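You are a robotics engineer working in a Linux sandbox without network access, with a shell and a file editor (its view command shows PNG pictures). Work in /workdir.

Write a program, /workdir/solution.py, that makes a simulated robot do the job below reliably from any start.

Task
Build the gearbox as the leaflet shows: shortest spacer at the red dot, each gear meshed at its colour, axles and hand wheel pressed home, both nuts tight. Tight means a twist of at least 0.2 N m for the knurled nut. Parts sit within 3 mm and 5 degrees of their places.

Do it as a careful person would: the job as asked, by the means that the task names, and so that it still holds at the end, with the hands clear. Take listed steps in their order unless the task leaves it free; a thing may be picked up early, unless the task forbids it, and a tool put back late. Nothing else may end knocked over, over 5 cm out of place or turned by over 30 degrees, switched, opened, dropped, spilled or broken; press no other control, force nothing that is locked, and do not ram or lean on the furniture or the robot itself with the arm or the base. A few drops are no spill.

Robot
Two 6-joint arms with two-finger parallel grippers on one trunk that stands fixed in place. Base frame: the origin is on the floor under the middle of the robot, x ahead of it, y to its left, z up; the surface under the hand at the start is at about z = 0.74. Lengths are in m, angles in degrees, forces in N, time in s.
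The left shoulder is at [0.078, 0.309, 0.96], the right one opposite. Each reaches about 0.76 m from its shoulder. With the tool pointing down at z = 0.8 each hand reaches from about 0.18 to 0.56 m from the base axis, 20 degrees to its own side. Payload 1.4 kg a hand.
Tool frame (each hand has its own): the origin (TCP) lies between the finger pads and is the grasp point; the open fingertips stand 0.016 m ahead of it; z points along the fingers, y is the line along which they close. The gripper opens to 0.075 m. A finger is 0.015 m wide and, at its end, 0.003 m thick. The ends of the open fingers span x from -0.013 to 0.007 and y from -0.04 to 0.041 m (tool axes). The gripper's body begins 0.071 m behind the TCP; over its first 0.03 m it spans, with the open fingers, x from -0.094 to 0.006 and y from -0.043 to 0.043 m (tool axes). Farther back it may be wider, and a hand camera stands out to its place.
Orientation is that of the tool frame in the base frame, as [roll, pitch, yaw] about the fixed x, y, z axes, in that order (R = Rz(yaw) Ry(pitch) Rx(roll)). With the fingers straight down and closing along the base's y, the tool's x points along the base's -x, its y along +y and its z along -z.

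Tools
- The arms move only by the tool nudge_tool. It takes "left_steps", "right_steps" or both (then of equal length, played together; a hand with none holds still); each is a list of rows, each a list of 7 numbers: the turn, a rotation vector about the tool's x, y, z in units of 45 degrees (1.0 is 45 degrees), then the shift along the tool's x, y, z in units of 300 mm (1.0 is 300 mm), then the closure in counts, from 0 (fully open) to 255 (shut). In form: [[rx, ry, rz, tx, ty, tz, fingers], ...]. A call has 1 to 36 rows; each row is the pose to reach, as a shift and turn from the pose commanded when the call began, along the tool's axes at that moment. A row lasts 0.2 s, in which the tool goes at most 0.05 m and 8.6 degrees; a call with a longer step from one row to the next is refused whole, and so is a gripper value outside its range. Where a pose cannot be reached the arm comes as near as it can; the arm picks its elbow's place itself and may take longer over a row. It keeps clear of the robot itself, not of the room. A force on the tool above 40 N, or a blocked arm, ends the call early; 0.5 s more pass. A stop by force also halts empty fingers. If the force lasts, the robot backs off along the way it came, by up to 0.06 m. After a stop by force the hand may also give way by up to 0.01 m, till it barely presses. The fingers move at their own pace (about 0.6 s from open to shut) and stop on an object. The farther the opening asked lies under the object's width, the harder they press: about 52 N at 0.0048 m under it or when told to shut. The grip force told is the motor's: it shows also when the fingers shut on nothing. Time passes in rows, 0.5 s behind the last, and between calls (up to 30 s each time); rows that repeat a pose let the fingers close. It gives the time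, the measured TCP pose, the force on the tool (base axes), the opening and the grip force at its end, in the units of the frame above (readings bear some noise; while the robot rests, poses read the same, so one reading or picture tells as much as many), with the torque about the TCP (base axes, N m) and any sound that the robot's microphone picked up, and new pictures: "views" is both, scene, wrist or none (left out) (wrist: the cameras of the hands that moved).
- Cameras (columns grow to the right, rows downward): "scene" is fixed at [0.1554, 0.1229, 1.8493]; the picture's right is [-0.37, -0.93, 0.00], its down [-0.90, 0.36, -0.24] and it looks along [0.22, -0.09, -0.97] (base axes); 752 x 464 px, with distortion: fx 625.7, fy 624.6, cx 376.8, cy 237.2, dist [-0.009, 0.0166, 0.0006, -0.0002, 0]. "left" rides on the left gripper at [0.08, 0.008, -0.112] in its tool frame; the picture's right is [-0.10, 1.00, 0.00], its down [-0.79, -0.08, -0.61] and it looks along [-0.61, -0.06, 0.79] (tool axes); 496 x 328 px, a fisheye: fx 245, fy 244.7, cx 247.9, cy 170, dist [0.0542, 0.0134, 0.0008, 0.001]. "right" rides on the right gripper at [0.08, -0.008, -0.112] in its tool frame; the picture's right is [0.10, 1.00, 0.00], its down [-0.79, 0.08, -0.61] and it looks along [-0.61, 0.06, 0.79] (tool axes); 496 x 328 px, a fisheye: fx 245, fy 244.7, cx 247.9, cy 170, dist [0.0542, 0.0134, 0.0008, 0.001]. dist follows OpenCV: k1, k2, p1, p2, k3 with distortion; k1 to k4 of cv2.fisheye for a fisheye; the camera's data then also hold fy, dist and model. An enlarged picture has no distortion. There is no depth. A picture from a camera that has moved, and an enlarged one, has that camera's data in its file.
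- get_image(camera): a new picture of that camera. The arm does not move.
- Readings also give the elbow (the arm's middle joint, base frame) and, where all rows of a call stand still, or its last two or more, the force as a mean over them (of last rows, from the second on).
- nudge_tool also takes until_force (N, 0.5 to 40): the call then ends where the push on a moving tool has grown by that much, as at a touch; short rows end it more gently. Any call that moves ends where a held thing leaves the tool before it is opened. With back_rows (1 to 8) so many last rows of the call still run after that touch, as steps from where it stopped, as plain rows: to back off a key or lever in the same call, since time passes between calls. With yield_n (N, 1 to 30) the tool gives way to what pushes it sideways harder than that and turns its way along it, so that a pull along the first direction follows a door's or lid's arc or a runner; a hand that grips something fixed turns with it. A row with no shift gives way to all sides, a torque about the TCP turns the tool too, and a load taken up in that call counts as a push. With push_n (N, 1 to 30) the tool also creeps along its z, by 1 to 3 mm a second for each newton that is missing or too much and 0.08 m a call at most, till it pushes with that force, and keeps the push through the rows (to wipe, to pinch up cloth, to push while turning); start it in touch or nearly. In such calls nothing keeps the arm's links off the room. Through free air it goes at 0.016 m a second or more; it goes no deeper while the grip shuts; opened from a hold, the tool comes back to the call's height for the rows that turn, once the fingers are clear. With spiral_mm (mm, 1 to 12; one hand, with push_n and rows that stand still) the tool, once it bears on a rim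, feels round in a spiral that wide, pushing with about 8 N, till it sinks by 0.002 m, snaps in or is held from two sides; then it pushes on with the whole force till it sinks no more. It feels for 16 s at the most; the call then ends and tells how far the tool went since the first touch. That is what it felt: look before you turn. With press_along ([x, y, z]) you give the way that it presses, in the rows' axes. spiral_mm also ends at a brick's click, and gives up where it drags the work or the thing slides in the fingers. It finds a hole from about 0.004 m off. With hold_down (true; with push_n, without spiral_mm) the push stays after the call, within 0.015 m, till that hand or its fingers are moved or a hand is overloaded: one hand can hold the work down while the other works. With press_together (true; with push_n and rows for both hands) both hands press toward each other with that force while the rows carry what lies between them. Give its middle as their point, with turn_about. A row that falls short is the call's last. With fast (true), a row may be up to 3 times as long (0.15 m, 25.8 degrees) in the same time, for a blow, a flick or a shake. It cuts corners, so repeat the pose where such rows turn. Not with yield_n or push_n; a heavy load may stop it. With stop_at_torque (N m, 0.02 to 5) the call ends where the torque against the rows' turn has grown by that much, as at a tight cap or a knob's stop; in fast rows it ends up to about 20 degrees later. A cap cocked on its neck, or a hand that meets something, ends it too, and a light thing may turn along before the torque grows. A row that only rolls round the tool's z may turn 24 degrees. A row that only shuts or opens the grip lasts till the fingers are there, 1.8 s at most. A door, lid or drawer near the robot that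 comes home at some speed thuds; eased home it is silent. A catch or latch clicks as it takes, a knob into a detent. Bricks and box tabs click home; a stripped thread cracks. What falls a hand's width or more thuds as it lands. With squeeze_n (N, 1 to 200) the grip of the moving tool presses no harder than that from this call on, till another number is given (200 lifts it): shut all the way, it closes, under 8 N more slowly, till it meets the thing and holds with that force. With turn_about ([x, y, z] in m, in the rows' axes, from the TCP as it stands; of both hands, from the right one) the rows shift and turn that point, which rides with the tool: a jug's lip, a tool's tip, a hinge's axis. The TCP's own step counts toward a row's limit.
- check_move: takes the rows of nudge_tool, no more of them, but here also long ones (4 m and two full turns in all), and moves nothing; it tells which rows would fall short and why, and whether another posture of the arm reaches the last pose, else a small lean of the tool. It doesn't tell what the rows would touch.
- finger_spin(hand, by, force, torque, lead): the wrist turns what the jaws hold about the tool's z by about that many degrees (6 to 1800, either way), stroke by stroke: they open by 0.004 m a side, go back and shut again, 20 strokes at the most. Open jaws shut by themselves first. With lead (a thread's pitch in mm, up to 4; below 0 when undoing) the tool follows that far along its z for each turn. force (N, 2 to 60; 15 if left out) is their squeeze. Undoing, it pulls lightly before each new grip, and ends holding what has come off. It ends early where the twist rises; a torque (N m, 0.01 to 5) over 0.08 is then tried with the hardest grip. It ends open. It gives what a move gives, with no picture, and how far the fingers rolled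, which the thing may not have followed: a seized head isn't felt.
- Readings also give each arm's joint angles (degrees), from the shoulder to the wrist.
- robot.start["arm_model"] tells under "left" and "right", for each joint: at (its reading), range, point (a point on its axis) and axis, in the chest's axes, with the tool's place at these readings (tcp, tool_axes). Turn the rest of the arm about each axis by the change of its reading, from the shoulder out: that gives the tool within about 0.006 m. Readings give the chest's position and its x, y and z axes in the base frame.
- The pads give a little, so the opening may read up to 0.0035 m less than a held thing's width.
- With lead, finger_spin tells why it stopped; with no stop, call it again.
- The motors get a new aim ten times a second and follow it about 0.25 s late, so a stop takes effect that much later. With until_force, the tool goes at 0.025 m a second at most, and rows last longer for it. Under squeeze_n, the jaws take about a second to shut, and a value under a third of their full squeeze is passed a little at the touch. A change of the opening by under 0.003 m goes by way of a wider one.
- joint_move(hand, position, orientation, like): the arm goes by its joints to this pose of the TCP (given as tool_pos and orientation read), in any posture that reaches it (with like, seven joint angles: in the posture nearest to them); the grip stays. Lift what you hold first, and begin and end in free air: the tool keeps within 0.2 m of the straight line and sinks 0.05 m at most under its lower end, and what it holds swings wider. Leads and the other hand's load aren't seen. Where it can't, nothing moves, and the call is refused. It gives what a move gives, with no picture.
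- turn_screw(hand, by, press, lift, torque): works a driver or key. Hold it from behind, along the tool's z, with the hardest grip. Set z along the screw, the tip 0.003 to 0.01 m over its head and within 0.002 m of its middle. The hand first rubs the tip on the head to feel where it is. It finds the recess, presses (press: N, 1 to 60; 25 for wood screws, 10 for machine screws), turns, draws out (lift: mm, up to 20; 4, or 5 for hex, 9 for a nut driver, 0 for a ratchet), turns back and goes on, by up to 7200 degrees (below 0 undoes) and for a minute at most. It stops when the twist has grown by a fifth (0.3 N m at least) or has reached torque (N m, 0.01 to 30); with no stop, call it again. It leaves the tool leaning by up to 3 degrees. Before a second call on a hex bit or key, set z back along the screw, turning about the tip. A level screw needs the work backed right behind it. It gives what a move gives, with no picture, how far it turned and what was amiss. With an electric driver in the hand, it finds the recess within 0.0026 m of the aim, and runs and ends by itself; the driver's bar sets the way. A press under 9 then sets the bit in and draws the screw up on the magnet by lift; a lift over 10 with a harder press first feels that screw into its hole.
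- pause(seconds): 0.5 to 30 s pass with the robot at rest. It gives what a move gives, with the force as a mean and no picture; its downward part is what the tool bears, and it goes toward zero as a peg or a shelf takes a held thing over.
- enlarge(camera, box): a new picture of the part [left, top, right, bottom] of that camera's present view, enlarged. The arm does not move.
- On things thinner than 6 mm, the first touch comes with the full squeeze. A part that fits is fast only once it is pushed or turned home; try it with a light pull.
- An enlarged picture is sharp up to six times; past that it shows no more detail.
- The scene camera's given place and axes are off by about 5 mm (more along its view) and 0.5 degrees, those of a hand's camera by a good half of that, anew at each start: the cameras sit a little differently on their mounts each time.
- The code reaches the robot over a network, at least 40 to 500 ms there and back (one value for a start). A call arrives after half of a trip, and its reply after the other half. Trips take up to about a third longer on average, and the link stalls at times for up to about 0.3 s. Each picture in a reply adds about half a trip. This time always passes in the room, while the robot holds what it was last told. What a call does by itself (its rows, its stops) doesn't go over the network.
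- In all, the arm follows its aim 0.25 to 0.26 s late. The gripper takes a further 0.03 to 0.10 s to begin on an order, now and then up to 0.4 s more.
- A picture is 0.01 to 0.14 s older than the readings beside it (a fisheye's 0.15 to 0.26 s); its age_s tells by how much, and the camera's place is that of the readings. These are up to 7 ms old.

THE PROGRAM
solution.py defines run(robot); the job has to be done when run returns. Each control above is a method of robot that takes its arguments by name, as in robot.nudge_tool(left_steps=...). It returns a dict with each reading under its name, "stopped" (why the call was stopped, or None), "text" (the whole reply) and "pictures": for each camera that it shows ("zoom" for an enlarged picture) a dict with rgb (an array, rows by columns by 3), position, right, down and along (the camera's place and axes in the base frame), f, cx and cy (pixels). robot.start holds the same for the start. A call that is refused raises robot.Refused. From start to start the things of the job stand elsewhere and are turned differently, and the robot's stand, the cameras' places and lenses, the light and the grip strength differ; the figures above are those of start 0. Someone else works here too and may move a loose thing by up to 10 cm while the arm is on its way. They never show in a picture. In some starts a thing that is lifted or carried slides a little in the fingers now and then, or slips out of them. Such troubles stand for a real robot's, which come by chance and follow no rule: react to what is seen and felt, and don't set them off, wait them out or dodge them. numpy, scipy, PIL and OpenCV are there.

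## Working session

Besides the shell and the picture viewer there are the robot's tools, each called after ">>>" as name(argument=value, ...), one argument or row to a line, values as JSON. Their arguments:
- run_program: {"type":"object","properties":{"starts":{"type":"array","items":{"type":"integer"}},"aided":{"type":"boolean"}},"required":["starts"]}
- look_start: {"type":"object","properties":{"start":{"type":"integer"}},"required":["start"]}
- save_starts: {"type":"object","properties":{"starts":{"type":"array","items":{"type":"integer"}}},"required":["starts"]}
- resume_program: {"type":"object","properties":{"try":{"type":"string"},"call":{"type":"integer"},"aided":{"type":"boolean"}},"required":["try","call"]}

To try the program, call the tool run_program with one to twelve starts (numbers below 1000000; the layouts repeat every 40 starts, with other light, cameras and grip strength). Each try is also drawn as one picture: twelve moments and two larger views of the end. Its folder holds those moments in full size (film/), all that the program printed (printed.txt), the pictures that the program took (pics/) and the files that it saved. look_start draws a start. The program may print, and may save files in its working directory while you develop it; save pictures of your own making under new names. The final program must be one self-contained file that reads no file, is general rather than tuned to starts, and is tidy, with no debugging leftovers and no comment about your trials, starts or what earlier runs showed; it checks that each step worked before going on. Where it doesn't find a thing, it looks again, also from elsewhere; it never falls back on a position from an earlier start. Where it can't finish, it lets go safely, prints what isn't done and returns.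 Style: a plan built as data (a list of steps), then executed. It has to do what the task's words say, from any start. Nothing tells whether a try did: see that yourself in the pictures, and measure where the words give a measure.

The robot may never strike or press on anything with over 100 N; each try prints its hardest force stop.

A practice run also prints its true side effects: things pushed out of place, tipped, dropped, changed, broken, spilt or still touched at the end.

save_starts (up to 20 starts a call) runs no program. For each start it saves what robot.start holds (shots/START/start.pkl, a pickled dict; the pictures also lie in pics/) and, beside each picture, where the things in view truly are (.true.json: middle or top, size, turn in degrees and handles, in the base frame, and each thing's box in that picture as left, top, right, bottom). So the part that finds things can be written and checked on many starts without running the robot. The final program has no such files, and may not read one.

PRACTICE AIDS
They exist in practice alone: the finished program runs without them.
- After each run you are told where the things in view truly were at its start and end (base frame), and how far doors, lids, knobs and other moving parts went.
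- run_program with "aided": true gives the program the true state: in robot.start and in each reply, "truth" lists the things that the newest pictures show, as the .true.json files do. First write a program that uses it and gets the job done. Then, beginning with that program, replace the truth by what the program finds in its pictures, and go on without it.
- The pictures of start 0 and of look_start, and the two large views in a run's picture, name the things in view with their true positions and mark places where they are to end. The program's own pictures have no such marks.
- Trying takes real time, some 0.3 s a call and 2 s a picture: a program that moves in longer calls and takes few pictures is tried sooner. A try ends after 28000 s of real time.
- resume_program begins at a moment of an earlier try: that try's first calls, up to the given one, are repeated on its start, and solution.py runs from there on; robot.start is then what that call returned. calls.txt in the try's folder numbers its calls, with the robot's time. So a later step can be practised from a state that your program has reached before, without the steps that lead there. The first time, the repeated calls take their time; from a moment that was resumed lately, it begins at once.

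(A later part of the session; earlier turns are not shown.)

```bash
cd /workdir; cat src/50_calib.py src/60_bench.py src/65_search.py
```

```text
# ---------------------------------------------------------------- calibration

class Calibration:
    """What is known of both arms' errors and of the base plate's place (x, y, yaw)."""

    def __init__(self, hands):
        self.hands, size = hands, len(ERROR_MEAN)
        self.slots = {hand: np.arange(i * size, (i + 1) * size) for i, hand in enumerate(hands)}
        self.mean = np.r_[ERROR_MEAN, ERROR_MEAN, 0, 0, 0]
        self.covariance = np.diag(np.r_[ERROR_SPREAD, ERROR_SPREAD, 1e3, 1e3, 10] ** 2)
        self.state = self.mean.copy()
        self.pending = []

    @staticmethod
    def base_pose(state):
        return upright(state[-3], state[-2], TABLE + PLATE, state[-1])

    @property
    def base(self):
        return self.base_pose(self.state)

    def base_may_have_moved(self, by, to=None):
        self.settle()
        self.covariance[-3:, -3:] += np.diag([by, by, by / 100]) ** 2
        if to is not None:
            self.state[-3:] = self.mean[-3:] = to[0, 3], to[1, 3], yaw_of(to)

    def saw_base(self, picture, found):
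        hand, seen = picture.hand, inv(picture.camera) @ found.pose
        play = carry_spread(inv(found.pose) @ raised(picture.tool, 100),
                            np.diag([0.2] * 3 + [0.06 * DEG] * 3) ** 2)
        noise = 2 * np.linalg.inv(found.information + 1e-6 * np.eye(6)) + play
        scale = np.linalg.inv(np.linalg.cholesky(noise))

        def miss(state):
            error = state[self.slots[hand]]
            camera = true_tool(read, hand.foot, error) @ hand.read_mount @ twist(error[MOUNT_ERROR])
            return scale @ untwist(inv(self.base_pose(state)) @ camera @ seen)
        read = picture.read
        self.add(hand, miss)

    def saw_fingers(self, picture, found):
        hand, seen = picture.hand, inv(picture.camera) @ found.pose
        noise = 4 * np.linalg.inv(found.information + 1e-6 * np.eye(6)) \
            + np.diag([0.15, 0.05, 0.2] + [0.2 * DEG] * 3) ** 2
        scale = np.linalg.inv(np.linalg.cholesky(noise))
        self.add(hand, lambda state: scale @ untwist(
            hand.read_mount @ twist(state[self.slots[hand]][MOUNT_ERROR]) @ seen))

    def add(self, hand, miss):
        """Takes one more measurement in; those since the last `settle` are weighed afresh."""
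        self.pending.append((np.r_[self.slots[hand], len(self.state) + np.arange(-3, 0)], miss))
        prior = np.linalg.inv(self.covariance)
        for _ in range(2):
            information, pull = prior.copy(), prior @ (self.mean - self.state)
            for slots, measured in self.pending:
                now = measured(self.state)
                rows = np.array([measured(self.state + nudge) - now
                                 for nudge in 1e-6 * np.eye(len(self.state))[slots]]) / 1e-6
                information[np.ix_(slots, slots)] += rows @ rows.T
                pull[slots] -= rows @ now
            self.state = self.state + np.linalg.solve(information, pull)
        self.information = information
        for each, slots in self.slots.items():
            each.error = self.state[slots]

    def settle(self):
        if self.pending:
            self.mean, self.covariance = self.state.copy(), np.linalg.inv(self.information)
            self.pending = []


# ---------------------------------------------------------------- getting to know the bench

BASE_CORNERS = grid((-128, 128), (-43, 43), (0,))


def swing(hand, tool, **options):
    """Goes to a pose with all joints turning evenly."""
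    return hand.move(*joint_path(hand, hand.tool, tool), step=40, **options)


def joint_path(hand, start, end):
    first, last = (inverse(hand.reading_for(tool), hand.foot) for tool in (start, end))
    count = 1 + int(max(np.abs(last - first).max() / (5 * DEG), norm(end[:3, 3] - start[:3, 3]) / 25))
    return [true_tool(forward(first + (last - first) * (i + 1) / count, hand.foot), hand.foot,
                      hand.error) for i in range(count)]


def post(hand, bearing, out, height, yaw=0.0, lean=0.0):
    """A pose told from the arm's foot, with angles in degrees, counted toward its own side."""
    bearing, yaw = hand.side * bearing * DEG, hand.side * yaw * DEG
    place = np.r_[(hand.foot + out * radial(bearing))[:2], height]
    return pose(place, tool_turn(bearing + yaw, lean * DEG))


def home(hand):
    return post(hand, 35, 230, 990, -35)


def base_candidates(picture, near, reach, yaws, heights=(0,)):
    """Poses of the base plate whose outline shows best, the best first."""
    found, shifts = [], grid(span(reach, 8), span(reach, 8), heights)
    for yaw in yaws:
        found.append(best_shift([picture], BASE_RIM, upright(*near, TABLE + PLATE, yaw), shifts, 7))
    return [at for at, _ in sorted(found, key=lambda f: -f[1])[:4]]


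def dot_contrast(picture, base):
    key = picture.key("white")
    plain, dotted = (sample(key, picture.pixels(carry(base, grid(AXLE_X, (y,), (0,))))[None])
                     for y in (31, -31))
    return np.median(plain - dotted)


def fit_base(picture, base, loose, solids=()):
    """Fits the plate in all six ways; it is expected within `loose` mm."""
    reaches = [r for r in (9, 9, 6, 4, 2.5) if r <= loose] + [1.5, 0.8, 0.5]
    return fit([picture], BASE, base, [2 * loose] * 3 + [loose * DEG] * 3, reaches, solids)


def search_base(picture, near, reach):
    best = None
    for guess in base_candidates(picture, near, reach, np.arange(0, 180, 4) * DEG, (-25, 0, 25)):
        for flip in (0, np.pi):
            found = fit_base(picture, guess @ upright(0, 0, 0, flip), 10)
            if found.support > 0.55 and dot_contrast(picture, found.pose) > 0.7 \
                    and (best is None or found.support > best.support):
                best = found
    return best


def first_sight(hand, calibration):
    """Finds the base plate while the arm's errors are still unknown."""
    for bearing, out, yaw, lean in ((-35, 270, 0, 18), (-45, 300, -10, 25), (-25, 330, -20, 15),
                                    (-50, 280, 15, 10)):
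        swing(hand, post(hand, bearing, out, 1030, yaw, lean), opening=FULL_OPEN)
        found = search_base(hand.look(), (450, 50), 240)
        if found is None:
            continue
        picture = hand.look(carry(found.pose, BASE_CORNERS))
        found = fit_base(picture, found.pose, 6)
        if found.support > 0.6:
            white = sample(picture.rgb, picture.pixels(
                carry(found.pose, grid(span(90, 10), (-15, 15, 25), (0,))))[None])[0]
            hand.white = np.median(white / white.mean(1, keepdims=True), 0)
            if not calibration.state[-3:].any():
                calibration.base_may_have_moved(0, found.pose)
            calibration.saw_base(picture, found)
            return
    raise Trouble("the base plate is not to be seen")


def calibration_poses(hand, base, count):
    """Poses that show the base plate, as unlike in their joint angles as may be."""
    random, tools, angles = np.random.default_rng(0), [], []
    corners = carry(base, BASE_CORNERS)
    for _ in range(4000):
        x, y, z, yaw, lean, roll = random.uniform((-200, -60, 905, -105, -12, -14),
                                                  (20, 260, 980, 105, 35, 14))
        place = np.array([base[0, 3] + x, base[1, 3] + hand.side * y, z])
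        tool = pose(place, tool_turn(hand.bearing(place) + yaw * DEG, lean * DEG)
                    @ rot((roll * DEG, 0, 0)))
        pixels = lens_pixels(hand.lens, carry(inv(tool @ hand.mount), corners))
        in_view = (pixels > (30, 15)).all() and (pixels < (465, 190)).all()
        if in_view and place[0] > 260 and hand.room(tool) > 8 * DEG:
            tools.append(tool)
            angles.append(hand.angles_for(tool) * (1.5, 1, 1, 1.5, 2, 0.8))
    gaps, taken = np.full(len(tools), np.inf), [np.argmin(norm(angles - hand.angles_for(hand.tool)))]
    while len(taken) < count:
        gaps = np.minimum(gaps, norm(angles - angles[taken[-1]]))
        taken.append(np.argmax(gaps))
    return [tools[i] for i in taken]


def calibrate(hand, calibration):
    """Learns the arm's errors from views of the base plate and of its own fingertips."""
    first_sight(hand, calibration)
    pictures = []
    for number, tool in enumerate(calibration_poses(hand, calibration.base, 9)):
        swing(hand, tool)
        wide, base = hand.look(), calibration.base
        pictures.append(wide)
        guess = base_candidates(wide, base[:2, 3], 40, yaw_of(base) + span(8, 2) * DEG)[0]
        found = fit_base(wide, guess, 10)
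        picture = hand.look(carry(found.pose, BASE_CORNERS))
        found = fit_base(picture, found.pose, 4)
        if found.support > 0.6:
            calibration.saw_base(picture, found)
    return pictures


def measure_fingers(hand, calibration):
    picture = hand.look(carry(hand.tool, grid((0,), (-48, 48), (-40, 20))))
    shape = Shape("black", [block((0, 1), (0, 1), (-201, -200))], finger_edges(picture.width))
    picture.width = 1000
    guess, _ = best_shift([picture], shape, picture.tool, grid(*[span(9, 1.5)] * 3), 1.2)
    found = fit([picture], shape, guess, [3] * 3 + [0.4 * DEG] * 3, (2, 1.2, 0.6, 0.5))
    if found.support > 0.75:
        calibration.saw_fingers(picture, found)
    return found.support > 0.75


SURVEY = ((-30, 230, 0), (-30, 400, 15), (-5, 410, 20), (25, 400, 15), (35, 250, 0), (0, 240, 0),
          (0, 330, 8))


def survey(hand, aside=0):
    """Pictures of the bench from high up. The camera is turned `aside` by so many degrees."""
    for bearing, out, lean in SURVEY:
        swing(hand, post(hand, bearing - aside / 3, out, 970, aside, lean))
        yield hand.look()
    swing(hand, home(hand))


# ---------------------------------------------------------------- finding things

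LEAST_SCORE = {"purple": 0.3, "yellow": 0.35, "orange": 0.35, "green": 0.35, "blue": 0.35,
               "red": 0.35, "teal": 0.3, "brass": 0.4, "black": 0.6, "steel": 0.22}
MAP_STEP = 2.5
MAP_X, MAP_Y = np.arange(150, 850, MAP_STEP), np.arange(-650, 720, MAP_STEP)


def map_pixels(points):
    return (points[:, 1::-1] - (MAP_Y[0], MAP_X[0])) / MAP_STEP


def bench_map(pictures, height, xs=MAP_X, ys=MAP_Y, count=7):
    """The bench from above: at each place the middle colour of the nearest views."""
    places = grid(xs, ys, (height,)).reshape(len(xs), len(ys), 3)
    colours, distances = [], []
    for picture in pictures:
        pixels = picture.pixels(places)
        colours.append(sample(picture.rgb, pixels) / picture.hand.white.astype(np.float32))
        distances.append(np.where(sample(picture.open_view(), pixels), norm(places - picture.eye),
                                  np.inf))
    nearest = np.argsort(distances, 0)[:count]
    seen = np.isfinite(np.take_along_axis(np.array(distances), nearest, 0))[..., None]
    colours = np.sort(np.where(seen, np.take_along_axis(np.array(colours), nearest[..., None], 0),
                               255), 0)
    return np.take_along_axis(colours, np.maximum(seen.sum(0) - 1, 0)[None] // 2, 0)[0]


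def map_blobs(colours, shape, count):
    """Places of the map that look most like a thing of this shape's paint and size."""
    key = paint_key(colours, shape.paint)
    size = np.ptp(shape.corners[:, 1]) / MAP_STEP
    level = cv2.GaussianBlur(key, (0, 0), size / 4) - cv2.GaussianBlur(key, (0, 0), size)
    peaks = np.argwhere(level == cv2.dilate(level, np.ones((int(size), int(size)))))
    peaks = peaks[np.argsort(-level[tuple(peaks.T)])[:count]]
    return np.c_[MAP_X[peaks[:, 0]], MAP_Y[peaks[:, 1]]]


def map_match(colours, shape, yaws, count):
    """The poses on the bench at which the shape's outline shows best in the map."""
    key, edges = paint_key(colours, shape.paint), shape.fixed_edges
    edges, scores = chosen(edges, edges.outline & (edges.points[:, 2] < 50)), []
    for yaw in yaws:
        kernel = np.zeros((201, 201), np.float32)
        for side in (-1, 1):
            points = (edges.points + 7 * side * edges.outward) @ rot(yaw * UP).T
            np.add.at(kernel, tuple(np.round(points[:, :2].T / MAP_STEP).astype(int) + 100), -side)
        scores.append(cv2.filter2D(cv2.GaussianBlur(key, (0, 0), 2), -1, kernel) / len(points))
    scores, found = np.array(scores), []
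    for _ in range(count):
        turn, i, j = np.unravel_index(scores.argmax(), scores.shape)
        found.append((upright(MAP_X[i], MAP_Y[j], TABLE, yaws[turn]), scores.max()))
        scores[:, max(0, i - 90):i + 90, max(0, j - 90):j + 90] = -1
    return found


def nearest_views(pictures, points, solids=(), count=6):
    showing = [p for p in pictures if p.shows(points, solids).mean() > 0.7]
    return sorted(showing, key=lambda p: norm(p.eye - points.mean(0)))[:count]


class Bench:
    """Where everything stands."""

    def __init__(self, base):
        self.base = base
        self.trays, self.fixtures, self.parts = [], [], []

    def move_base(self, to):
        self.base = to
        for part in self.parts:
            if part.seat is not None:
                part.pose = to @ part.seat

    def seat(self, part, seat):
        part.seat, part.pose = seat, self.base @ seat

    def mounted(self, step):
        return next((part for part in self.parts if part.name == step.part and part.seat is not None
                     and abs(part.seat[0, 3] - step.x) < 5), None)

    def solids(self, *without):
        solids = self.fixtures + [(self.base, solid) for solid in BASE.solids if solid not in without]
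        for part in self.parts:
            if part not in without:
                solids += [(part.pose, solid) for solid in part.shape.solids]
        return solids

    def standing(self, place, yaw=0.0):
        """The pose of a thing that stands at this place, on a tray or on the bench top."""
        on_tray = any(np.abs(carry(inv(tray), (*place[:2], TABLE))).max() < 122 for tray in self.trays)
        return upright(*place[:2], TRAY if on_tray else TABLE, yaw)

    def covered(self, at, *without):
        """Whether another part stands at this place."""
        others = [(part.pose, solid) for part in self.parts if part not in without
                  for solid in part.shape.solids]
        return hidden(at[:3, 3] + 500 * UP, at[None, :3, 3], others)[0]

    def sighting(self, pictures, shape, at, reach):
        """The pose near this one at which the pictures show the shape best, and its score."""
        solids = self.solids()
        views = nearest_views(pictures, carry(at, shape.corners[::5] * (1, 1, 0) + shape.height * UP),
                              solids)
        if not views:
            return at, 0.0
        at, _ = best_shift(views, shape, at, grid(span(reach, 3), span(reach, 3), (0,)), 3.5, solids)
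        return best_shift(views, shape, at, grid(span(3, 1), span(3, 1), (0,)), 2.5, solids)

    def free_spots(self, part):
        """Poses on the bare bench top, clear of everything; those near the base plate first."""
        relief, spots = Relief(self.solids(part)), []
        room = MAP_STEP * cv2.distanceTransform(self.bare.astype(np.uint8), cv2.DIST_L2, 3)
        for i, j in 12 * np.argwhere(room[::12, ::12] > part.shape.radius + 22):
            spot = upright(MAP_X[i], MAP_Y[j], TABLE)
            ring = carry(spot, (part.shape.radius + 10) * radial(np.arange(12) / 2) + 13 * UP)
            if relief.margin(ring) == MARGINS[-1]:
                spots.append(spot)
        handy = 0.7 * self.base[:3, 3] + 0.3 * part.pose[:3, 3] - (80, 0, 0)
        return sorted(spots, key=lambda spot: norm(spot[:3, 3] - handy))

    def find_fixtures(self, pictures, colours):
        self.bare = cv2.medianBlur(paint_key(colours, "wood").astype(np.float32), 5) > 0.5
        self.trays = [fit(sorted(pictures, key=lambda p: norm(p.eye - at[:3, 3]))[:10], TRAY_RIM, at,
                          (9, 9, 0, 0, 0, 0.1), (6, 4, 3)).pose
                      for at, _ in map_match(colours, TRAY_RIM, span(20, 2) * DEG, 2)]
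        (leaflet, _), = map_match(colours, LEAFLET, span(30, 2) * DEG, 1)
        self.fixtures = [(leaflet, solid) for solid in LEAFLET.solids]
        self.trays.sort(key=lambda at: -at[1, 3])
        for tray, rack in zip(self.trays, (AXLE_RACK, GEAR_RACK)):
            self.fixtures += [(tray, solid) for solid in TRAY_RIM.solids + rack]

    def guesses(self, pictures, colours, shape, count):
        if shape is AXLE:
            return [pose(place) for place in carry(self.trays[0], SOCKETS)]
        if shape is BRIDGE:
            colours = bench_map(pictures, TABLE + 22)
            (at, _), = map_match(colours, shape, span(90, 2) * DEG, 1)
            hole = grid(AXLE_X[3] + span(8, 2), span(8, 2), (0,))
            return [min((at @ upright(0, 0, 16, flip) for flip in (0, np.pi)), key=lambda at: sample(
                paint_key(colours, shape.paint), map_pixels(carry(at, hole))[None]).mean())]
        return [self.standing(place) for place in map_blobs(colours, shape, 3 * count + 4)]

    def take_stock(self, pictures, held):
        """Finds all parts anew that are neither mounted nor held."""
        colours = bench_map(pictures, TRAY + 3)
        self.find_fixtures(pictures, colours)
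        self.parts = [part for part in self.parts if part.seat is not None or part in held]
        for paint, least in LEAST_SCORE.items():
            names = [name for name, kind in KINDS.items() if kind.shape.paint == paint
                     for _ in range(kind.count - sum(part.name == name for part in self.parts))]
            if not names:
                continue
            found = [{name: self.sighting(pictures, KINDS[name].shape, at, 15) for name in set(names)}
                     for at in self.guesses(pictures, colours, KINDS[names[0]].shape, len(names))]
            distinct, taken = [], []
            for options in sorted(found, key=lambda options: -max(score for _, score in options.values())):
                at, _ = max(options.values(), key=lambda option: option[1])
                if all(norm(at[:2, 3] - other[:2, 3]) > 13 for other in taken) and not self.covered(at):
                    taken.append(at)
                    distinct.append(options)
            scores = np.reshape([options[name][1] for options in distinct for name in names], (-1, len(names)))
            for i, j in zip(*linear_sum_assignment(scores, maximize=True)):
                if scores[i, j] > least:
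                    self.parts.append(Part(names[j], distinct[i][names[j]][0]))
```

```bash
cd /workdir; cat src/70_room.py src/75_hands.py
```

```text
# ---------------------------------------------------------------- keeping clear

FINGER_SKIN = np.vstack([solid.skin(step) for solid, step in zip(FINGERS[1], (2.5, 4, 5, 6))])
BODY_SKIN = np.vstack([solid.skin(6) for solid in HAND_BODY + [CAMERA_STALK]])
MOTOR_SKIN = WRIST_MOTOR.skin(20)
LIMB_RADIUS = 42.0
MARGINS = (1, 2, 4, 7, 12)


def hand_skin(tool, *widths):
    fingers = [(FINGER_SKIN + (0, width / 2, 0)) * (1, side, 1) for width in widths for side in (-1, 1)]
    return carry(tool, np.vstack(fingers + [BODY_SKIN]))


def arm_skin(hand, tool):
    links = pose(hand.foot) @ twist(hand.error[16:]) @ link_poses(hand.angles_for(tool), np.zeros(3))
    points = [carry(links[3], MOTOR_SKIN)]
    for i in (1, 2):
        line = carry(links[i], np.linspace(JOINT_POINTS[i], JOINT_POINTS[i + 1], 24))
        points += [line + LIMB_RADIUS * (np.sin(a) * links[i][:3, 1] - np.cos(a) * UP)
                   for a in span(1.2, 0.3)]
    return np.vstack(points)


class Relief:
    """How high things stand on each square millimetre of the bench, widened by each margin."""

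    CORNER, SIZE = np.array([0, -800]), np.array([1000, 1600])

    def __init__(self, solids, least=TABLE):
        heights = np.zeros(self.SIZE, np.float32)
        for corners in sorted((carry(at, solid.corners) for at, solid in solids),
                              key=lambda corners: corners[:, 2].max()):
            cv2.fillConvexPoly(heights, cv2.convexHull(self.cells(corners)[:, ::-1]),
                               corners[:, 2].max())
        self.heights = np.stack([cv2.dilate(np.maximum(heights, least), cv2.getStructuringElement(
            cv2.MORPH_ELLIPSE, (2 * margin + 1,) * 2)) for margin in MARGINS], -1)

    def cells(self, points):
        return np.clip(np.round(points[:, :2] - self.CORNER), 0, self.SIZE - 1).astype(np.int32)

    def margin(self, points, low=None):
        """The widest margin by which the points stay clear, or 0. Points near the height `low`
        need it only to the sides."""
        share = 1 if low is None else ramp(points[:, 2:], low + 8, low + 40)
        clear = points[:, 2:] - share * np.array(MARGINS) > self.heights[tuple(self.cells(points).T)]
        return max(clear.all(0) * MARGINS)


def travel(hand, goal, bench, **options):
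    """Lifts the hand over all that is loose, swings it over to the goal, and lowers it there."""
    relief, start = Relief(bench.solids(hand.holds), TABLE + PLATE + STUD_TOP), hand.tool
    width = max(hand.width, options.get("opening", 0))
    load = np.zeros((0, 3)) if hand.holds is None else carry(
        hand.grip, np.vstack([solid.skin(4) for solid in hand.holds.shape.solids]))
    for height in np.arange(min(start[2, 3], goal[2, 3]), 1060, 8):
        ends = [in_reach(hand, raised(end, max(0, height - end[2, 3]))) for end in (start, goal)]
        path = [ends[0]] + joint_path(hand, *ends)
        if all(relief.margin(np.vstack([hand_skin(tool, width), arm_skin(hand, tool),
                                        carry(tool, load)])) == MARGINS[-1] for tool in path):
            if hand.move(*path, goal, **options):
                raise Trouble("the arm met something on its way")
            return hand.take_aim()
    raise Trouble("there is no free way for the arm")


def in_reach(hand, tool):
    """The pose, with the tool leant outward by as much as the arm needs to reach it."""
    for lean in np.arange(0, 30, 2) * DEG:
        leant = turned(tool, lean * np.cross(radial(hand.bearing(tool[:3, 3])), UP), tool[:3, 3])
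        if hand.room(leant) > 1.5 * DEG:
            return leant
    return tool


# ---------------------------------------------------------------- choosing a grip

PAD = np.array([-1.0, 0.0, 9.0])        # the point of the tool that a held part's axis runs through
GAP = 4.5                               # between a part and each open finger
LEANS = np.arange(0, 66, 5) * DEG
ALL_YAWS = np.arange(0, 360, 10) * DEG
DETOUR = 3.0                            # the cost of setting a part down on its way
MARGIN_COST = dict(zip((0,) + MARGINS, (np.inf, 6, 2.5, 0.8, 0.25, 0)))


def holding_pose(kind, at, yaw, lean):
    """Where the tool holds an upright part."""
    turn = tool_turn(yaw, lean)
    below = -((FINGERS[1][0].corners - PAD) @ turn[2]).min()
    return pose(at[:3, 3] + (kind.tips + below) * UP - turn @ PAD, turn)


def pose_cost(hand, kind, tool, rise, relief, gap=GAP):
    room = min(hand.room(tool), hand.room(raised(tool, rise)))
    if room < 3 * DEG:
        return np.inf
    skin = np.vstack([hand_skin(tool, kind.width, kind.width + 2 * gap), arm_skin(hand, tool)])
    return MARGIN_COST[relief.margin(skin, skin[:, 2].min())] + ramp(room, 15 * DEG, 0) \
        + 0.1 * hand.angles_for(tool)[5] ** 2


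def grip_yaws(part, at):
    """The ways the tool may face to hold the part at this pose."""
    if part.shape is BRIDGE:
        return yaw_of(at) + np.array([0, np.pi])
    if PINION_TEETH in getattr(part.shape, "teeth", ()):
        return yaw_of(at) + np.arange(15, 360, 30) * DEG
    return ALL_YAWS


def best_hold(hand, part, at, yaws, lean, rise, relief, gap=GAP):
    """The cost and the yaw of the best way to hold the part at this pose and lift it by `rise`."""
    return min((pose_cost(hand, part.kind, holding_pose(part.kind, at, yaw, lean), rise, relief, gap),
                yaw) for yaw in yaws)


# How a part is carried: the tool's lean and its yaws at both ends, how far over its end place the
# part is let go, and how much higher than usual it is held.
Route = namedtuple("Route", "cost hand part lean pick_yaw place_yaw drop high")
NO_ROUTE = Route(np.inf, *[None] * 7)


def cheapest(routes):
    return min(routes, key=lambda route: route.cost, default=NO_ROUTE)


def pick_routes(hands, part, at, relief, highs=(0,)):
    """The ways to take up the part at this pose."""
    liked, yaws = 20 * DEG * (part.shape is AXLE), grip_yaws(part, at)
    for hand, lean, high, some in itertools.product(hands, LEANS, highs,
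                                                    yaws[:, None] if part.shape is BRIDGE else [yaws]):
        cost, yaw = best_hold(hand, part, raised(at, high), some, lean, 30, relief)
        if cost < np.inf:
            yield Route(cost + abs(lean - liked) / (25 * DEG) + (high > 0), hand, part, lean, yaw,
                        None, 0, high)


def place_route(route, at, rise, relief, drops=(0,)):
    """The route, completed by the best way to lower its part to this pose from `rise` over it."""
    part, yaws, routes = route.part, ALL_YAWS, []
    if part.shape is BRIDGE:
        yaws = [yaw_of(at) + np.pi * round((route.pick_yaw - yaw_of(part.rest)) / np.pi)]
    for drop in drops:
        cost, yaw = best_hold(route.hand, part, raised(at, drop + route.high), yaws, route.lean,
                              rise - drop, relief, 2.5)
        routes.append(route._replace(cost=route.cost + cost + drop / 12, place_yaw=yaw, drop=drop))
    return cheapest(routes)


def mount_route(route, step, bench, relief):
    return place_route(route, bench.base @ upright(step.x, 0, step.level), step.entry + 10 - step.level,
                       relief, (0, 8, 16, 24) if "spacer" in step.part else (0,))


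def plan_route(hands, part, step, bench):
    """The cost and the route of the best way to the part's seat. Where no one grip serves well at
    both ends, the route leads to a free spot of the bench first, which is given as well."""
    relief = Relief(bench.solids(part))

    def onward(at):
        return cheapest(mount_route(route, step, bench, relief)
                        for route in pick_routes(hands, part, at, relief))
    direct = onward(part.pose)
    plans = [(direct.cost, direct, None)]
    if direct.cost > DETOUR + 2 and part.shape not in (AXLE, BRIDGE):
        top = part.shape.height - part.kind.tips - 5
        picks = sorted(pick_routes(hands, part, part.pose, relief, (0, top)), key=lambda r: r.cost)[:4]
        for spot in bench.free_spots(part)[:12]:
            first = cheapest(place_route(route, spot, 30, relief) for route in picks)
            if first.cost < np.inf and len(plans) < 4:
                plans.append((first.cost + DETOUR + onward(spot).cost, first, spot))
    return min(plans, key=lambda plan: plan[0])


# ---------------------------------------------------------------- measuring from near by

LEVEL = np.eye(3)[:2]


def refine(picture, shape, at, start, spread, solids):
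    for reaches in ((1.2, 0.8), (0.5, 0.35, 0.35)):
        if isinstance(shape, Gear):
            start = shape.phased(picture, start, solids)
            at = at @ upright(0, 0, 0, yaw_of(inv(at) @ start))
        found = fit([picture], shape, at, spread, reaches, solids, start, trust=0.2)
        start = found.pose
    return found


def locate(picture, shape, at, ways, spread, solids):
    """Fits a shape that may lie off this pose by as much as one or two vectors, either way."""
    step = max(0.5, norm(ways).max() / 25)
    shifts = grid(*[span(reach, step) for reach in norm(ways)]) @ unit(np.array(ways))
    scores = shift_scores([picture], shape, at, shifts, 3 if isinstance(shape, Gear) else step + 0.1, solids)
    fits = []
    while len(fits) < 3 and all(found.support < 0.88 for found in fits):
        best = shifts[scores.argmax()]
        scores[norm(shifts - best) < 2] = -1
        fits.append(refine(picture, shape, at, pose(best) @ at, spread, solids))
    return max(fits, key=lambda found: found.support)


def viewpoint(hand, tool, points, bench):
    """A pose near this one from which the points and enough of the base plate's edges show."""
    solids, edges = bench.solids(hand.holds, *BASE.solids), BASE.fixed_edges
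    sights = np.vstack([points, carry(bench.base, edges.points)])
    kinds = np.array([abs(edges.outward[:, 0]), edges.outward[:, 1], -edges.outward[:, 1]]) > 0.7
    best = (-np.inf, tool)
    for side, ahead in sorted(itertools.product(span(80, 10), (0, -25, 25)), key=norm):
        place = pose(side * tool[:3, 1] + ahead * np.cross(tool[:3, 1], UP)) @ tool
        if hand.room(place) < 2 * DEG:
            continue
        camera = place @ hand.mount
        pixels = lens_pixels(hand.lens, carry(inv(camera), sights))
        load = [(place @ hand.grip, solid) for solid in hand.holds.shape.solids] if hand.holds else []
        seen = ((pixels > (60, 25)) & (pixels < (436, 300))).all(1) & ~hidden(
            camera[:3, 3], sights, solids + load + hand_solids(place, hand.width))
        merit = 2 * seen[:len(points)].mean() + np.minimum((kinds & seen[len(points):]).sum(1), 16).mean() / 16
        if merit > best[0] + 0.05:
            best = merit, place
        if merit == 3:
            break
    return best[1]


def see_base(hand, bench):
    picture = hand.look(carry(bench.base, grid(span(128, 16), span(43, 21.5), (0,))))
    level = upright(*bench.base[:2, 3], TABLE + PLATE, yaw_of(bench.base))
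    found = fit([picture], BASE, level, (5, 5, 2, 0.3 * DEG, 0.3 * DEG, 3 * DEG),
                (4, 2.5, 1.5, 0.8, 0.5), bench.solids(*BASE.solids))
    if found.support < 0.5:
        raise Trouble("the base plate is not where it was")
    bench.move_base(found.pose)


def see_loose(hand, part, bench, reach):
    """Finds a part that stands on the bench within `reach` of where it was seen last."""
    picture = hand.look(carry(part.pose, part.shape.corners), 6 + 1.5 * reach)
    spread = (reach, reach, 1, 0.004, 0.004, 0.1 * (part.shape is BRIDGE))
    fits = [locate(picture, part.shape, upright(*part.pose[:2, 3], part.rest[2, 3], yaw), reach * LEVEL,
                   spread, bench.solids(part))
            for yaw in yaw_of(part.pose) + np.pi * np.arange(1 + (part.shape is BRIDGE))]
    found = max(fits, key=lambda found: found.support)
    if found.support < 0.4:
        raise Trouble(f"the {part.name} is not where it was")
    part.pose = found.pose


def see_grip(hand, bench):
    """Finds how the part sits in the fingers."""
    part = hand.holds
    picture = hand.look(carry(hand.tool @ hand.grip, part.shape.corners), 16)
    spread = (2, 2, 3, 0.02, 0.02, 0.02 * (part.shape is BRIDGE))
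    fits = []
    for tilt in np.array([0, -3, 3, -6, 6, -10, 10]) * DEG:
        at = turned(part.pose, tilt * picture.tool[:3, 1], carry(picture.tool, PAD))
        fits.append(locate(picture, part.shape, at, [12 * UP, 2 * picture.tool[:3, 1]], spread,
                           bench.solids(part)))
        if fits[-1].support > 0.75:
            break
    found = max(fits, key=lambda found: found.support)
    if found.support < 0.4:
        raise Trouble(f"the {part.name} has slid in the fingers")
    hand.grip, part.pose = inv(picture.tool) @ found.pose, found.pose


def see_rod_top(hand, shape, at, solids):
    """How far the top of an axle or stud lies from where the base plate's pose puts it."""
    top = shape.height * UP
    picture = hand.look(carry(at, [top]))
    found = locate(picture, shape, at, 3 * LEVEL, (1.5, 1.5, 0.1, 0.01, 0.01, 0), solids)
    return (carry(found.pose, top) - carry(at, top)) * (1, 1, 0) if found.support > 0.55 else None


def see_seated(hand, step, bench):
    """Finds how high over its seat a mounted part stands, and how it is turned."""
    part = bench.mounted(step)
    top = part.shape.corners[::3] * (0.6, 0.6, 0) + (part.shape.height + 1) * UP
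    for turn in np.array([0, 30, -60]) * DEG:
        near = in_reach(hand, raised(turned(hand.tool, turn * UP, hand.tool[:3, 3]), 25 * (turn > 0)))
        if turn and hand.room(near) <= 0:
            continue
        hand.move(viewpoint(hand, near, carry(part.pose, top), bench))
        see_base(hand, bench)
        picture = hand.look(carry(part.pose, part.shape.corners), 20)
        found = locate(picture, part.shape, part.pose, [14 * UP], (0.4, 0.4, 9, 0.01, 0.01, 0),
                       bench.solids(part))
        if found.support > 0.4:
            seat = inv(bench.base) @ found.pose
            bench.seat(part, upright(step.x, 0, seat[2, 3], yaw_of(seat)))
            return seat[2, 3] - step.level
    raise Trouble(f"the {part.name} is not to be seen at its seat")
```

```bash
cd /workdir; cat src/80_mount.py src/85_screw.py src/90_job.py
```

```text
# ---------------------------------------------------------------- picking and mounting

def grips(hand, part):
    """Whether the shut fingers stand as far apart as this part keeps them; their pads give a little."""
    return abs(hand.width + 1.5 - part.kind.width) < 3


def check_hold(hand):
    if not grips(hand, hand.holds):
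        raise Trouble(f"the {hand.holds.name} is not in the fingers")


def take(route, bench):
    hand, part = route.hand, route.part
    hand.fingers(0)
    hand.holds, hand.grip = part, inv(hand.tool) @ part.pose
    hand.grip[1, 3] = 0
    check_hold(hand)


def hold(route, at, yaw):
    """Where the tool holds the route's part at this pose, facing as nearly as may be toward `yaw`."""
    yaws = grip_yaws(route.part, at)
    return holding_pose(route.part.kind, raised(at, route.high), yaws[np.abs(wrap(yaws - yaw)).argmin()],
                        route.lean)


def pick(route, bench):
    hand, part, kind = route.hand, route.part, route.part.kind

    def tool(height=0.0):
        return raised(hold(route, part.pose, route.pick_yaw), height)

    over = part.shape.height - kind.tips - route.high
    travel(hand, tool(over + 20), bench, opening=kind.width + 20)
    see_loose(hand, part, bench, 14)
    hand.move(tool(over + 5), tool(), step=4, opening=kind.width + 2 * GAP)
    for allowed in (2.2, 2.2, 2.5, 3, 3.5):
        see_loose(hand, part, bench, 4)
        miss = tool()[:3, 3] - hand.tool[:3, 3]
        if norm(miss) < allowed:
            break
        hand.send([pose(0.7 * miss) @ hand.aim])
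    else:
        raise Trouble(f"the fingers do not get round the {part.name}")
    part.rest = upright(*part.pose[:2, 3], part.rest[2, 3], yaw_of(part.pose))
    take(route, bench)
    hand.move(tool(30), step=5)
    check_hold(hand)


def set_down(route, at, yaw, bench):
    """Stands the part in the hand on the bench or on a tray."""
    hand, part, kind = route.hand, route.part, route.part.kind

    def tool(height):
        turn = yaw_of(tool_turn(yaw, route.lean) @ hand.grip[:3, :3])
        return upright(*at[:2, 3], at[2, 3] + height, turn) @ inv(hand.grip)

    travel(hand, tool(30), bench)
    check_hold(hand)
    see_grip(hand, bench)
    hand.move(tool(-2), step=2)
    part.pose = part.rest = tool(0) @ hand.grip
    hand.fingers(kind.width + 2 * GAP)
    hand.holds = None
    hand.move(tool(part.shape.height - kind.tips + 8), step=4)


class Mounting:
    """Brings the part in a hand to its seat. Heights are counted from the seat."""

    ERRORS = grid(span(4, 0.5), span(4, 0.5), (0,))     # by which the seat may lie off where it is seen

    def __init__(self, route, step, bench):
        self.route, self.step, self.bench = route, step, bench
        self.hand, self.part = route.hand, route.part
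        self.entry = step.entry - step.level
        self.bores = grid(STUD_X if self.part.shape is BRIDGE else (0,), (0,), (0,))
        self.lag = np.zeros(3)          # how far a sinking tool stays beside its commanded place
        self.twist_lag = 0.0
        self.sway = np.zeros(3)         # how far the rod's top stands off its place
        self.odds = np.exp(-norm(self.ERRORS) ** 2 / 3.5)
        self.aside = np.zeros(3)        # the error that is being allowed for
        self.turn = 0.0                 # the same for the teeth of a gear

    @property
    def seat(self):
        """The pose that the part is to end in, turned as the hand will bring it."""
        step, base = self.step, self.bench.base
        yaw = yaw_of(tool_turn(self.route.place_yaw, self.route.lean) @ self.hand.grip[:3, :3]) - yaw_of(base)
        if self.part.shape is BRIDGE:
            yaw = 0
        elif step.action == "mesh":
            driver = self.bench.mounted(PLAN[PLAN.index(step) - 1])
            meshed = self.turn - (PINION_TEETH.count * yaw_of(driver.seat) + np.pi) / WHEEL_TEETH.count
            yaw += wrap(meshed - yaw, 2 * np.pi / WHEEL_TEETH.count)
        return pose(self.sway) @ base @ upright(step.x, 0, step.level, yaw)

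    @property
    def offset(self):
        """The part's pose as seen from its seat."""
        return inv(self.seat) @ self.hand.tool @ self.hand.grip

    @property
    def height(self):
        return carry(self.offset, self.bores)[:, 2].max()

    @property
    def astray(self):
        return norm((carry(self.offset, self.bores) - self.bores)[:, :2]).max() > 4

    def tool_at(self, height):
        return self.seat @ pose(self.aside - self.lag) @ upright(0, 0, height, -self.twist_lag) \
            @ inv(self.hand.grip)

    def go(self, height, step=2.0):
        self.hand.move(self.tool_at(height), step=step)
        check_hold(self.hand)

    def rods(self):
        """The axle or studs that the part goes onto: shape, pose, and all other solids."""
        step, bench = self.step, self.bench
        if step.entry == AXLE_TOP:
            axle = bench.mounted(PLAN[AXLE_X.index(step.x)])
            yield AXLE, bench.base @ upright(step.x, 0, AXLE_TOP - AXLE.height), bench.solids(axle)
        for x in set(STUD_X) & set(self.bores[:, 0] + step.x):
            yield STUD, bench.base @ upright(x, 0, 0), bench.solids(*BASE.solids)

    def approach(self):
        """Carries the part over its seat, by way of a place from which the seat shows."""
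        hand, bench, step = self.hand, self.bench, self.step
        height = (STUD_TOP + 14 if step.entry else 14) - step.level
        marks = np.vstack([bore + 6 * radial(np.arange(6)) for bore in self.bores])
        marks = carry(bench.base, marks + (step.x, 0, step.entry + 1))
        if step.entry:
            travel(hand, viewpoint(hand, self.tool_at(height), marks, bench), bench)
        elif norm(self.offset[:2, 3]) > 10:
            travel(hand, in_reach(hand, self.tool_at(height + STUD_TOP)), bench)
            see_base(hand, bench)
            self.go(height, step=15)
        check_hold(hand)
        see_grip(hand, bench)
        see_base(hand, bench)
        sways = [sway for sway in (see_rod_top(hand, *rod) for rod in self.rods()) if sway is not None]
        self.sway = np.mean(sways or np.zeros((1, 3)), 0)
        self.go(height, step=8)

    def enter(self):
        """Sets the part onto its rod or into its hole; where it strands, it lifts and aims anew."""
        depth = 2.4 if self.part.shape is HAND_WHEEL else 3.3
        nearness = np.exp(-norm(self.ERRORS[:, None] - self.ERRORS) ** 2 / 2.5)
        for attempt in range(15):
            if attempt % 3 == 0:
                self.approach()
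            self.go(self.entry + 4)
            self.lag += 0.5 * (self.offset[:3, 3] - self.aside) * (1, 1, 0)
            self.twist_lag += 0.5 * yaw_of(self.offset)
            self.go(self.entry - 7)
            if self.height < self.entry - depth and not self.astray:
                return
            self.odds *= 0.2 + ramp(norm((self.ERRORS - self.offset[:3, 3])[:, :2]), 0.8, 2.2)
            self.go(self.entry + 14, step=4)
            self.aside = self.ERRORS[(nearness @ self.odds).argmax()]
        raise Trouble(f"the {self.part.name} does not go on")

    def sink(self, to):
        """Lowers the part along its rod. Where it catches, it is lifted, turned a little, and tried again."""
        for _ in range(16):
            goal = max(self.height - 16, to - 1)
            self.go(goal, step=3)
            if self.height < to + 4.5:
                return
            if self.height > goal + 5:
                self.go(min(self.height + 6, self.entry - 1), step=3)
                self.turn += 2 * np.pi / WHEEL_TEETH.count * 0.38
                self.go(self.height)
        raise Trouble(f"the {self.part.name} does not go down")

    def press(self):
        """Presses ever harder until the part snaps in, and once more to bring it right home."""
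        hand = self.hand
        hand.heard = []
        for beyond in range(8, 39, 3):
            home = any("snap" in sound for sound in hand.heard)
            self.go(-beyond)
            if home or hand.force[2] > 30:
                break

    def let_go(self):
        hand, part, step = self.hand, self.part, self.step
        height = self.height + 1.5 * (step.action == "press")
        self.go(height, step=5)
        away = self.tool_at(max(STUD_TOP - step.level, height + part.shape.height) - part.kind.tips + 12)
        seat = inv(self.bench.base) @ pose(-self.sway) @ self.seat
        self.bench.seat(part, raised(seat, THREAD * (step.action == "screw")))
        hand.fingers(part.kind.width + 5)
        hand.holds = None
        hand.move(away, step=8)

    def finish(self):
        if self.step.action == "press":
            self.press()
        elif self.step.action != "screw":
            self.sink(self.route.drop)
        self.let_go()


# ---------------------------------------------------------------- running a nut down

TWIST = 0.35                    # N m, well over what counts as tight


def widest_stroke(hands, nut, seat, bench):
    """The hand, its lean and the yaws with which one grip turns the nut farthest clockwise."""
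    relief, options = Relief(bench.solids(nut)), []
    for hand, lean in itertools.product(hands, LEANS):
        def free(yaw):
            return pose_cost(hand, nut.kind, holding_pose(nut.kind, seat, yaw, lean), 18, relief) < 2.2
        for is_free, yaws in itertools.groupby(hand.bearing(seat[:3, 3]) - span(80, 8) * DEG, free):
            yaws = np.array(list(yaws))
            if is_free:
                options.append((np.ptp(yaws) - abs(lean - 15 * DEG), hand, lean, yaws))
    if not options:
        raise Trouble("no hand can turn the nut")
    return max(options, key=lambda option: option[0])[1:]


class Screwing:
    """Turns a nut that stands on its stud, stroke by stroke, until it is tight."""

    def __init__(self, hands, step, bench):
        self.step, self.bench, self.nut = step, bench, bench.mounted(step)
        self.hand, self.lean, self.yaws = widest_stroke(
            hands, self.nut, bench.base @ upright(step.x, 0, step.level), bench)
        self.middle = self.yaws.mean()
        self.opening = self.nut.kind.width + 14

    def hold(self, yaw, height=0.0):
        return holding_pose(self.nut.kind, raised(self.nut.pose, height), yaw, self.lean)

    @property
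    def yaw(self):
        return self.middle + yaw_of(self.hand.tool @ inv(self.hold(self.middle)))

    def turn_to(self, yaw, height=0.0, **options):
        yaws = np.linspace(self.yaw, yaw, 2 + int(abs(yaw - self.yaw) / (6.5 * DEG)))[1:]
        return self.hand.move(*(self.hold(each, height) for each in yaws), **options)

    def stroke(self):
        """Gives how far the nut was turned, and whether its twist stopped the hand."""
        hand, nut = self.hand, self.nut
        self.turn_to(self.yaws[0])
        hand.fingers(0)
        gripped, first = grips(hand, nut), self.yaw
        stopped = gripped and self.turn_to(self.yaws[-1], -1, stop_at_torque=TWIST)
        angle = first - self.yaw
        hand.fingers(self.opening)
        hand.take_aim()
        if not gripped:
            raise Trouble("the nut is not in the fingers")
        self.bench.seat(nut, raised(nut.seat, max(-angle / (2 * np.pi), self.step.level - nut.seat[2, 3])))
        return angle, bool(stopped) and "torque" in stopped

    def run(self):
        hand, bench = self.hand, self.bench
        travel(hand, self.hold(self.middle, 22), bench, opening=self.opening)
        see_base(hand, bench)
        hand.move(self.hold(self.middle, 18), self.hold(self.middle), step=4)
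        total, stops = 0.0, 0
        for number in range(1, 100):
            angle, stopped = self.stroke()
            total, stops = total + angle, (stops + 1) * stopped
            tight = stops > 1 and angle < 20 * DEG
            if tight or total > 2 * np.pi * (THREAD + 2):
                break
            if number % 5 == 0:
                self.turn_to(self.middle)
                see_base(hand, bench)
        self.turn_to(self.middle)
        hand.move(self.hold(self.middle, 26), step=8)
        if not tight:
            raise Trouble("the nut does not come tight")


# ---------------------------------------------------------------- the job

class Job:
    def __init__(self, robot):
        self.hands = [Hand(robot, "left"), Hand(robot, "right")]
        self.hand = None                # the hand that is out over the bench
        self.route = None               # how the part in it was taken
        self.bench = None
        self.looks = 0

    def get_ready(self):
        """Calibrates both arms and finds everything on the bench."""
        calibration, pictures = Calibration(self.hands), []
        for hand in self.hands:
            swing(hand, home(hand))
        for hand in self.hands:
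            pictures += calibrate(hand, calibration)
            measured = 0
            for picture in survey(hand):
                pictures.append(picture)
                measured += measured < 2 and measure_fingers(hand, calibration)
        for picture in pictures:
            picture.place()
        self.bench = Bench(calibration.base)
        self.bench.take_stock(pictures, ())

    def use(self, hand):
        """Sends the hand that is out back home, unless it is the one that is wanted."""
        if self.hand not in (None, hand):
            travel(self.hand, home(self.hand), self.bench)
        self.hand = hand

    def look_again(self):
        """Surveys the whole bench anew, each time from other places."""
        self.use(None)
        self.looks += 1
        aside = (0, -25, 20)[self.looks % 3]
        pictures = [picture for hand in self.hands for picture in survey(hand, aside)]
        near = self.bench.base[:2, 3]
        for picture in nearest_views(pictures, carry(self.bench.base, BASE_CORNERS)):
            found = search_base(picture, near, 130)
            if found:
                self.bench.move_base(upright(*found.pose[:2, 3], TABLE + PLATE, yaw_of(found.pose)))
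                break
        self.bench.take_stock(pictures, [hand.holds for hand in self.hands])

    def fetch(self, step):
        """Gets a part for this step into a hand that can bring it to its seat."""
        bench = self.bench
        for _ in range(3):
            plans = [plan_route(self.hands, part, step, bench) for part in bench.parts
                     if part.name == step.part and part.seat is None]
            if not plans:
                raise Trouble(f"no {step.part} is to be seen")
            cost, route, spot = min(plans, key=lambda plan: plan[0])
            if cost == np.inf:
                break
            self.use(route.hand)
            self.route = route
            pick(route, bench)
            if spot is None:
                return
            set_down(route, spot, route.place_yaw, bench)
        raise Trouble(f"no hand can bring the {step.part} to its seat")

    def mount(self, step):
        if not any(hand.holds for hand in self.hands):
            self.fetch(step)
        route, bench = self.route, self.bench
        self.use(route.hand)
        route = mount_route(route, step, bench, Relief(bench.solids(route.part)))
        if route.cost == np.inf:
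            self.put_back()
            raise Trouble(f"the {step.part} cannot be brought to its seat as it is held")
        mounting = Mounting(route, step, bench)
        mounting.enter()
        mounting.finish()

    def put_back(self):
        self.use(self.route.hand)
        set_down(self.route, self.route.part.rest, self.route.pick_yaw, self.bench)

    def reseat(self, step):
        """Takes hold of a mounted part that stands too high, and brings it down."""
        bench, part = self.bench, self.bench.mounted(step)
        route = cheapest(pick_routes(self.hands, part, part.pose, Relief(bench.solids(part))))
        if route.cost == np.inf:
            raise Trouble(f"no hand gets at the {part.name}")
        self.use(route.hand)
        self.route = route = route._replace(place_yaw=route.pick_yaw)
        travel(route.hand, raised(hold(route, part.pose, route.pick_yaw), 30), bench,
               opening=part.kind.width + 2 * GAP)
        see_base(route.hand, bench)
        route.hand.move(hold(route, part.pose, route.pick_yaw), step=4)
        take(route, bench)
        Mounting(route, step, bench).finish()

    def attempt(self, step):
        bench = self.bench
        if not bench.mounted(step):
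            self.mount(step)
        if step.action == "screw":
            screwing = Screwing(self.hands, step, bench)
            self.use(screwing.hand)
            screwing.run()
        for _ in range(3):
            if self.hand is None:
                self.use(self.route.hand)
                place = carry(bench.base, (step.x, 0, STUD_TOP + 35))
                travel(self.hand, in_reach(self.hand, pose(place, tool_turn(self.hand.bearing(place), 15 * DEG))),
                       bench, opening=FULL_OPEN)
            if see_seated(self.hand, step, bench) < 2.8:
                part = bench.mounted(step)
                return bench.seat(part, upright(step.x, 0, step.level, yaw_of(part.seat)))
            if step.action == "screw":
                break
            self.reseat(step)
        raise Trouble(f"the {step.part} stands too high")

    def free_hand(self):
        """After a mishap: opens fingers that have lost their part, and lifts the hand."""
        hand = self.hand
        if hand and hand.holds and not grips(hand, hand.holds):
            hand.holds = None
            hand.fingers(hand.width + 2 * GAP)

    def carry_out(self, step):
        for left in range(4, -1, -1):
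            try:
                return self.attempt(step)
            except Trouble as trouble:
                self.free_hand()
                if not left:
                    raise
                print(f"Looking again, since {trouble}.")
                self.look_again()

    def leave(self):
        """Puts back what is still held, and takes the hands clear."""
        try:
            if any(hand.holds for hand in self.hands):
                self.put_back()
            self.use(None)
        except Trouble as trouble:
            print(f"The hands are not clear, since {trouble}.")


def run(robot):
    job, left = Job(robot), list(PLAN)
    try:
        job.get_ready()
        while left:
            job.carry_out(left[0])
            left.pop(0)
    except (Trouble, robot.Refused) as trouble:
        print(f"Stopped, since {trouble}. Not done:", ", ".join(step.part for step in left))
    else:
        print("The gearbox is built.")
    job.leave()
```

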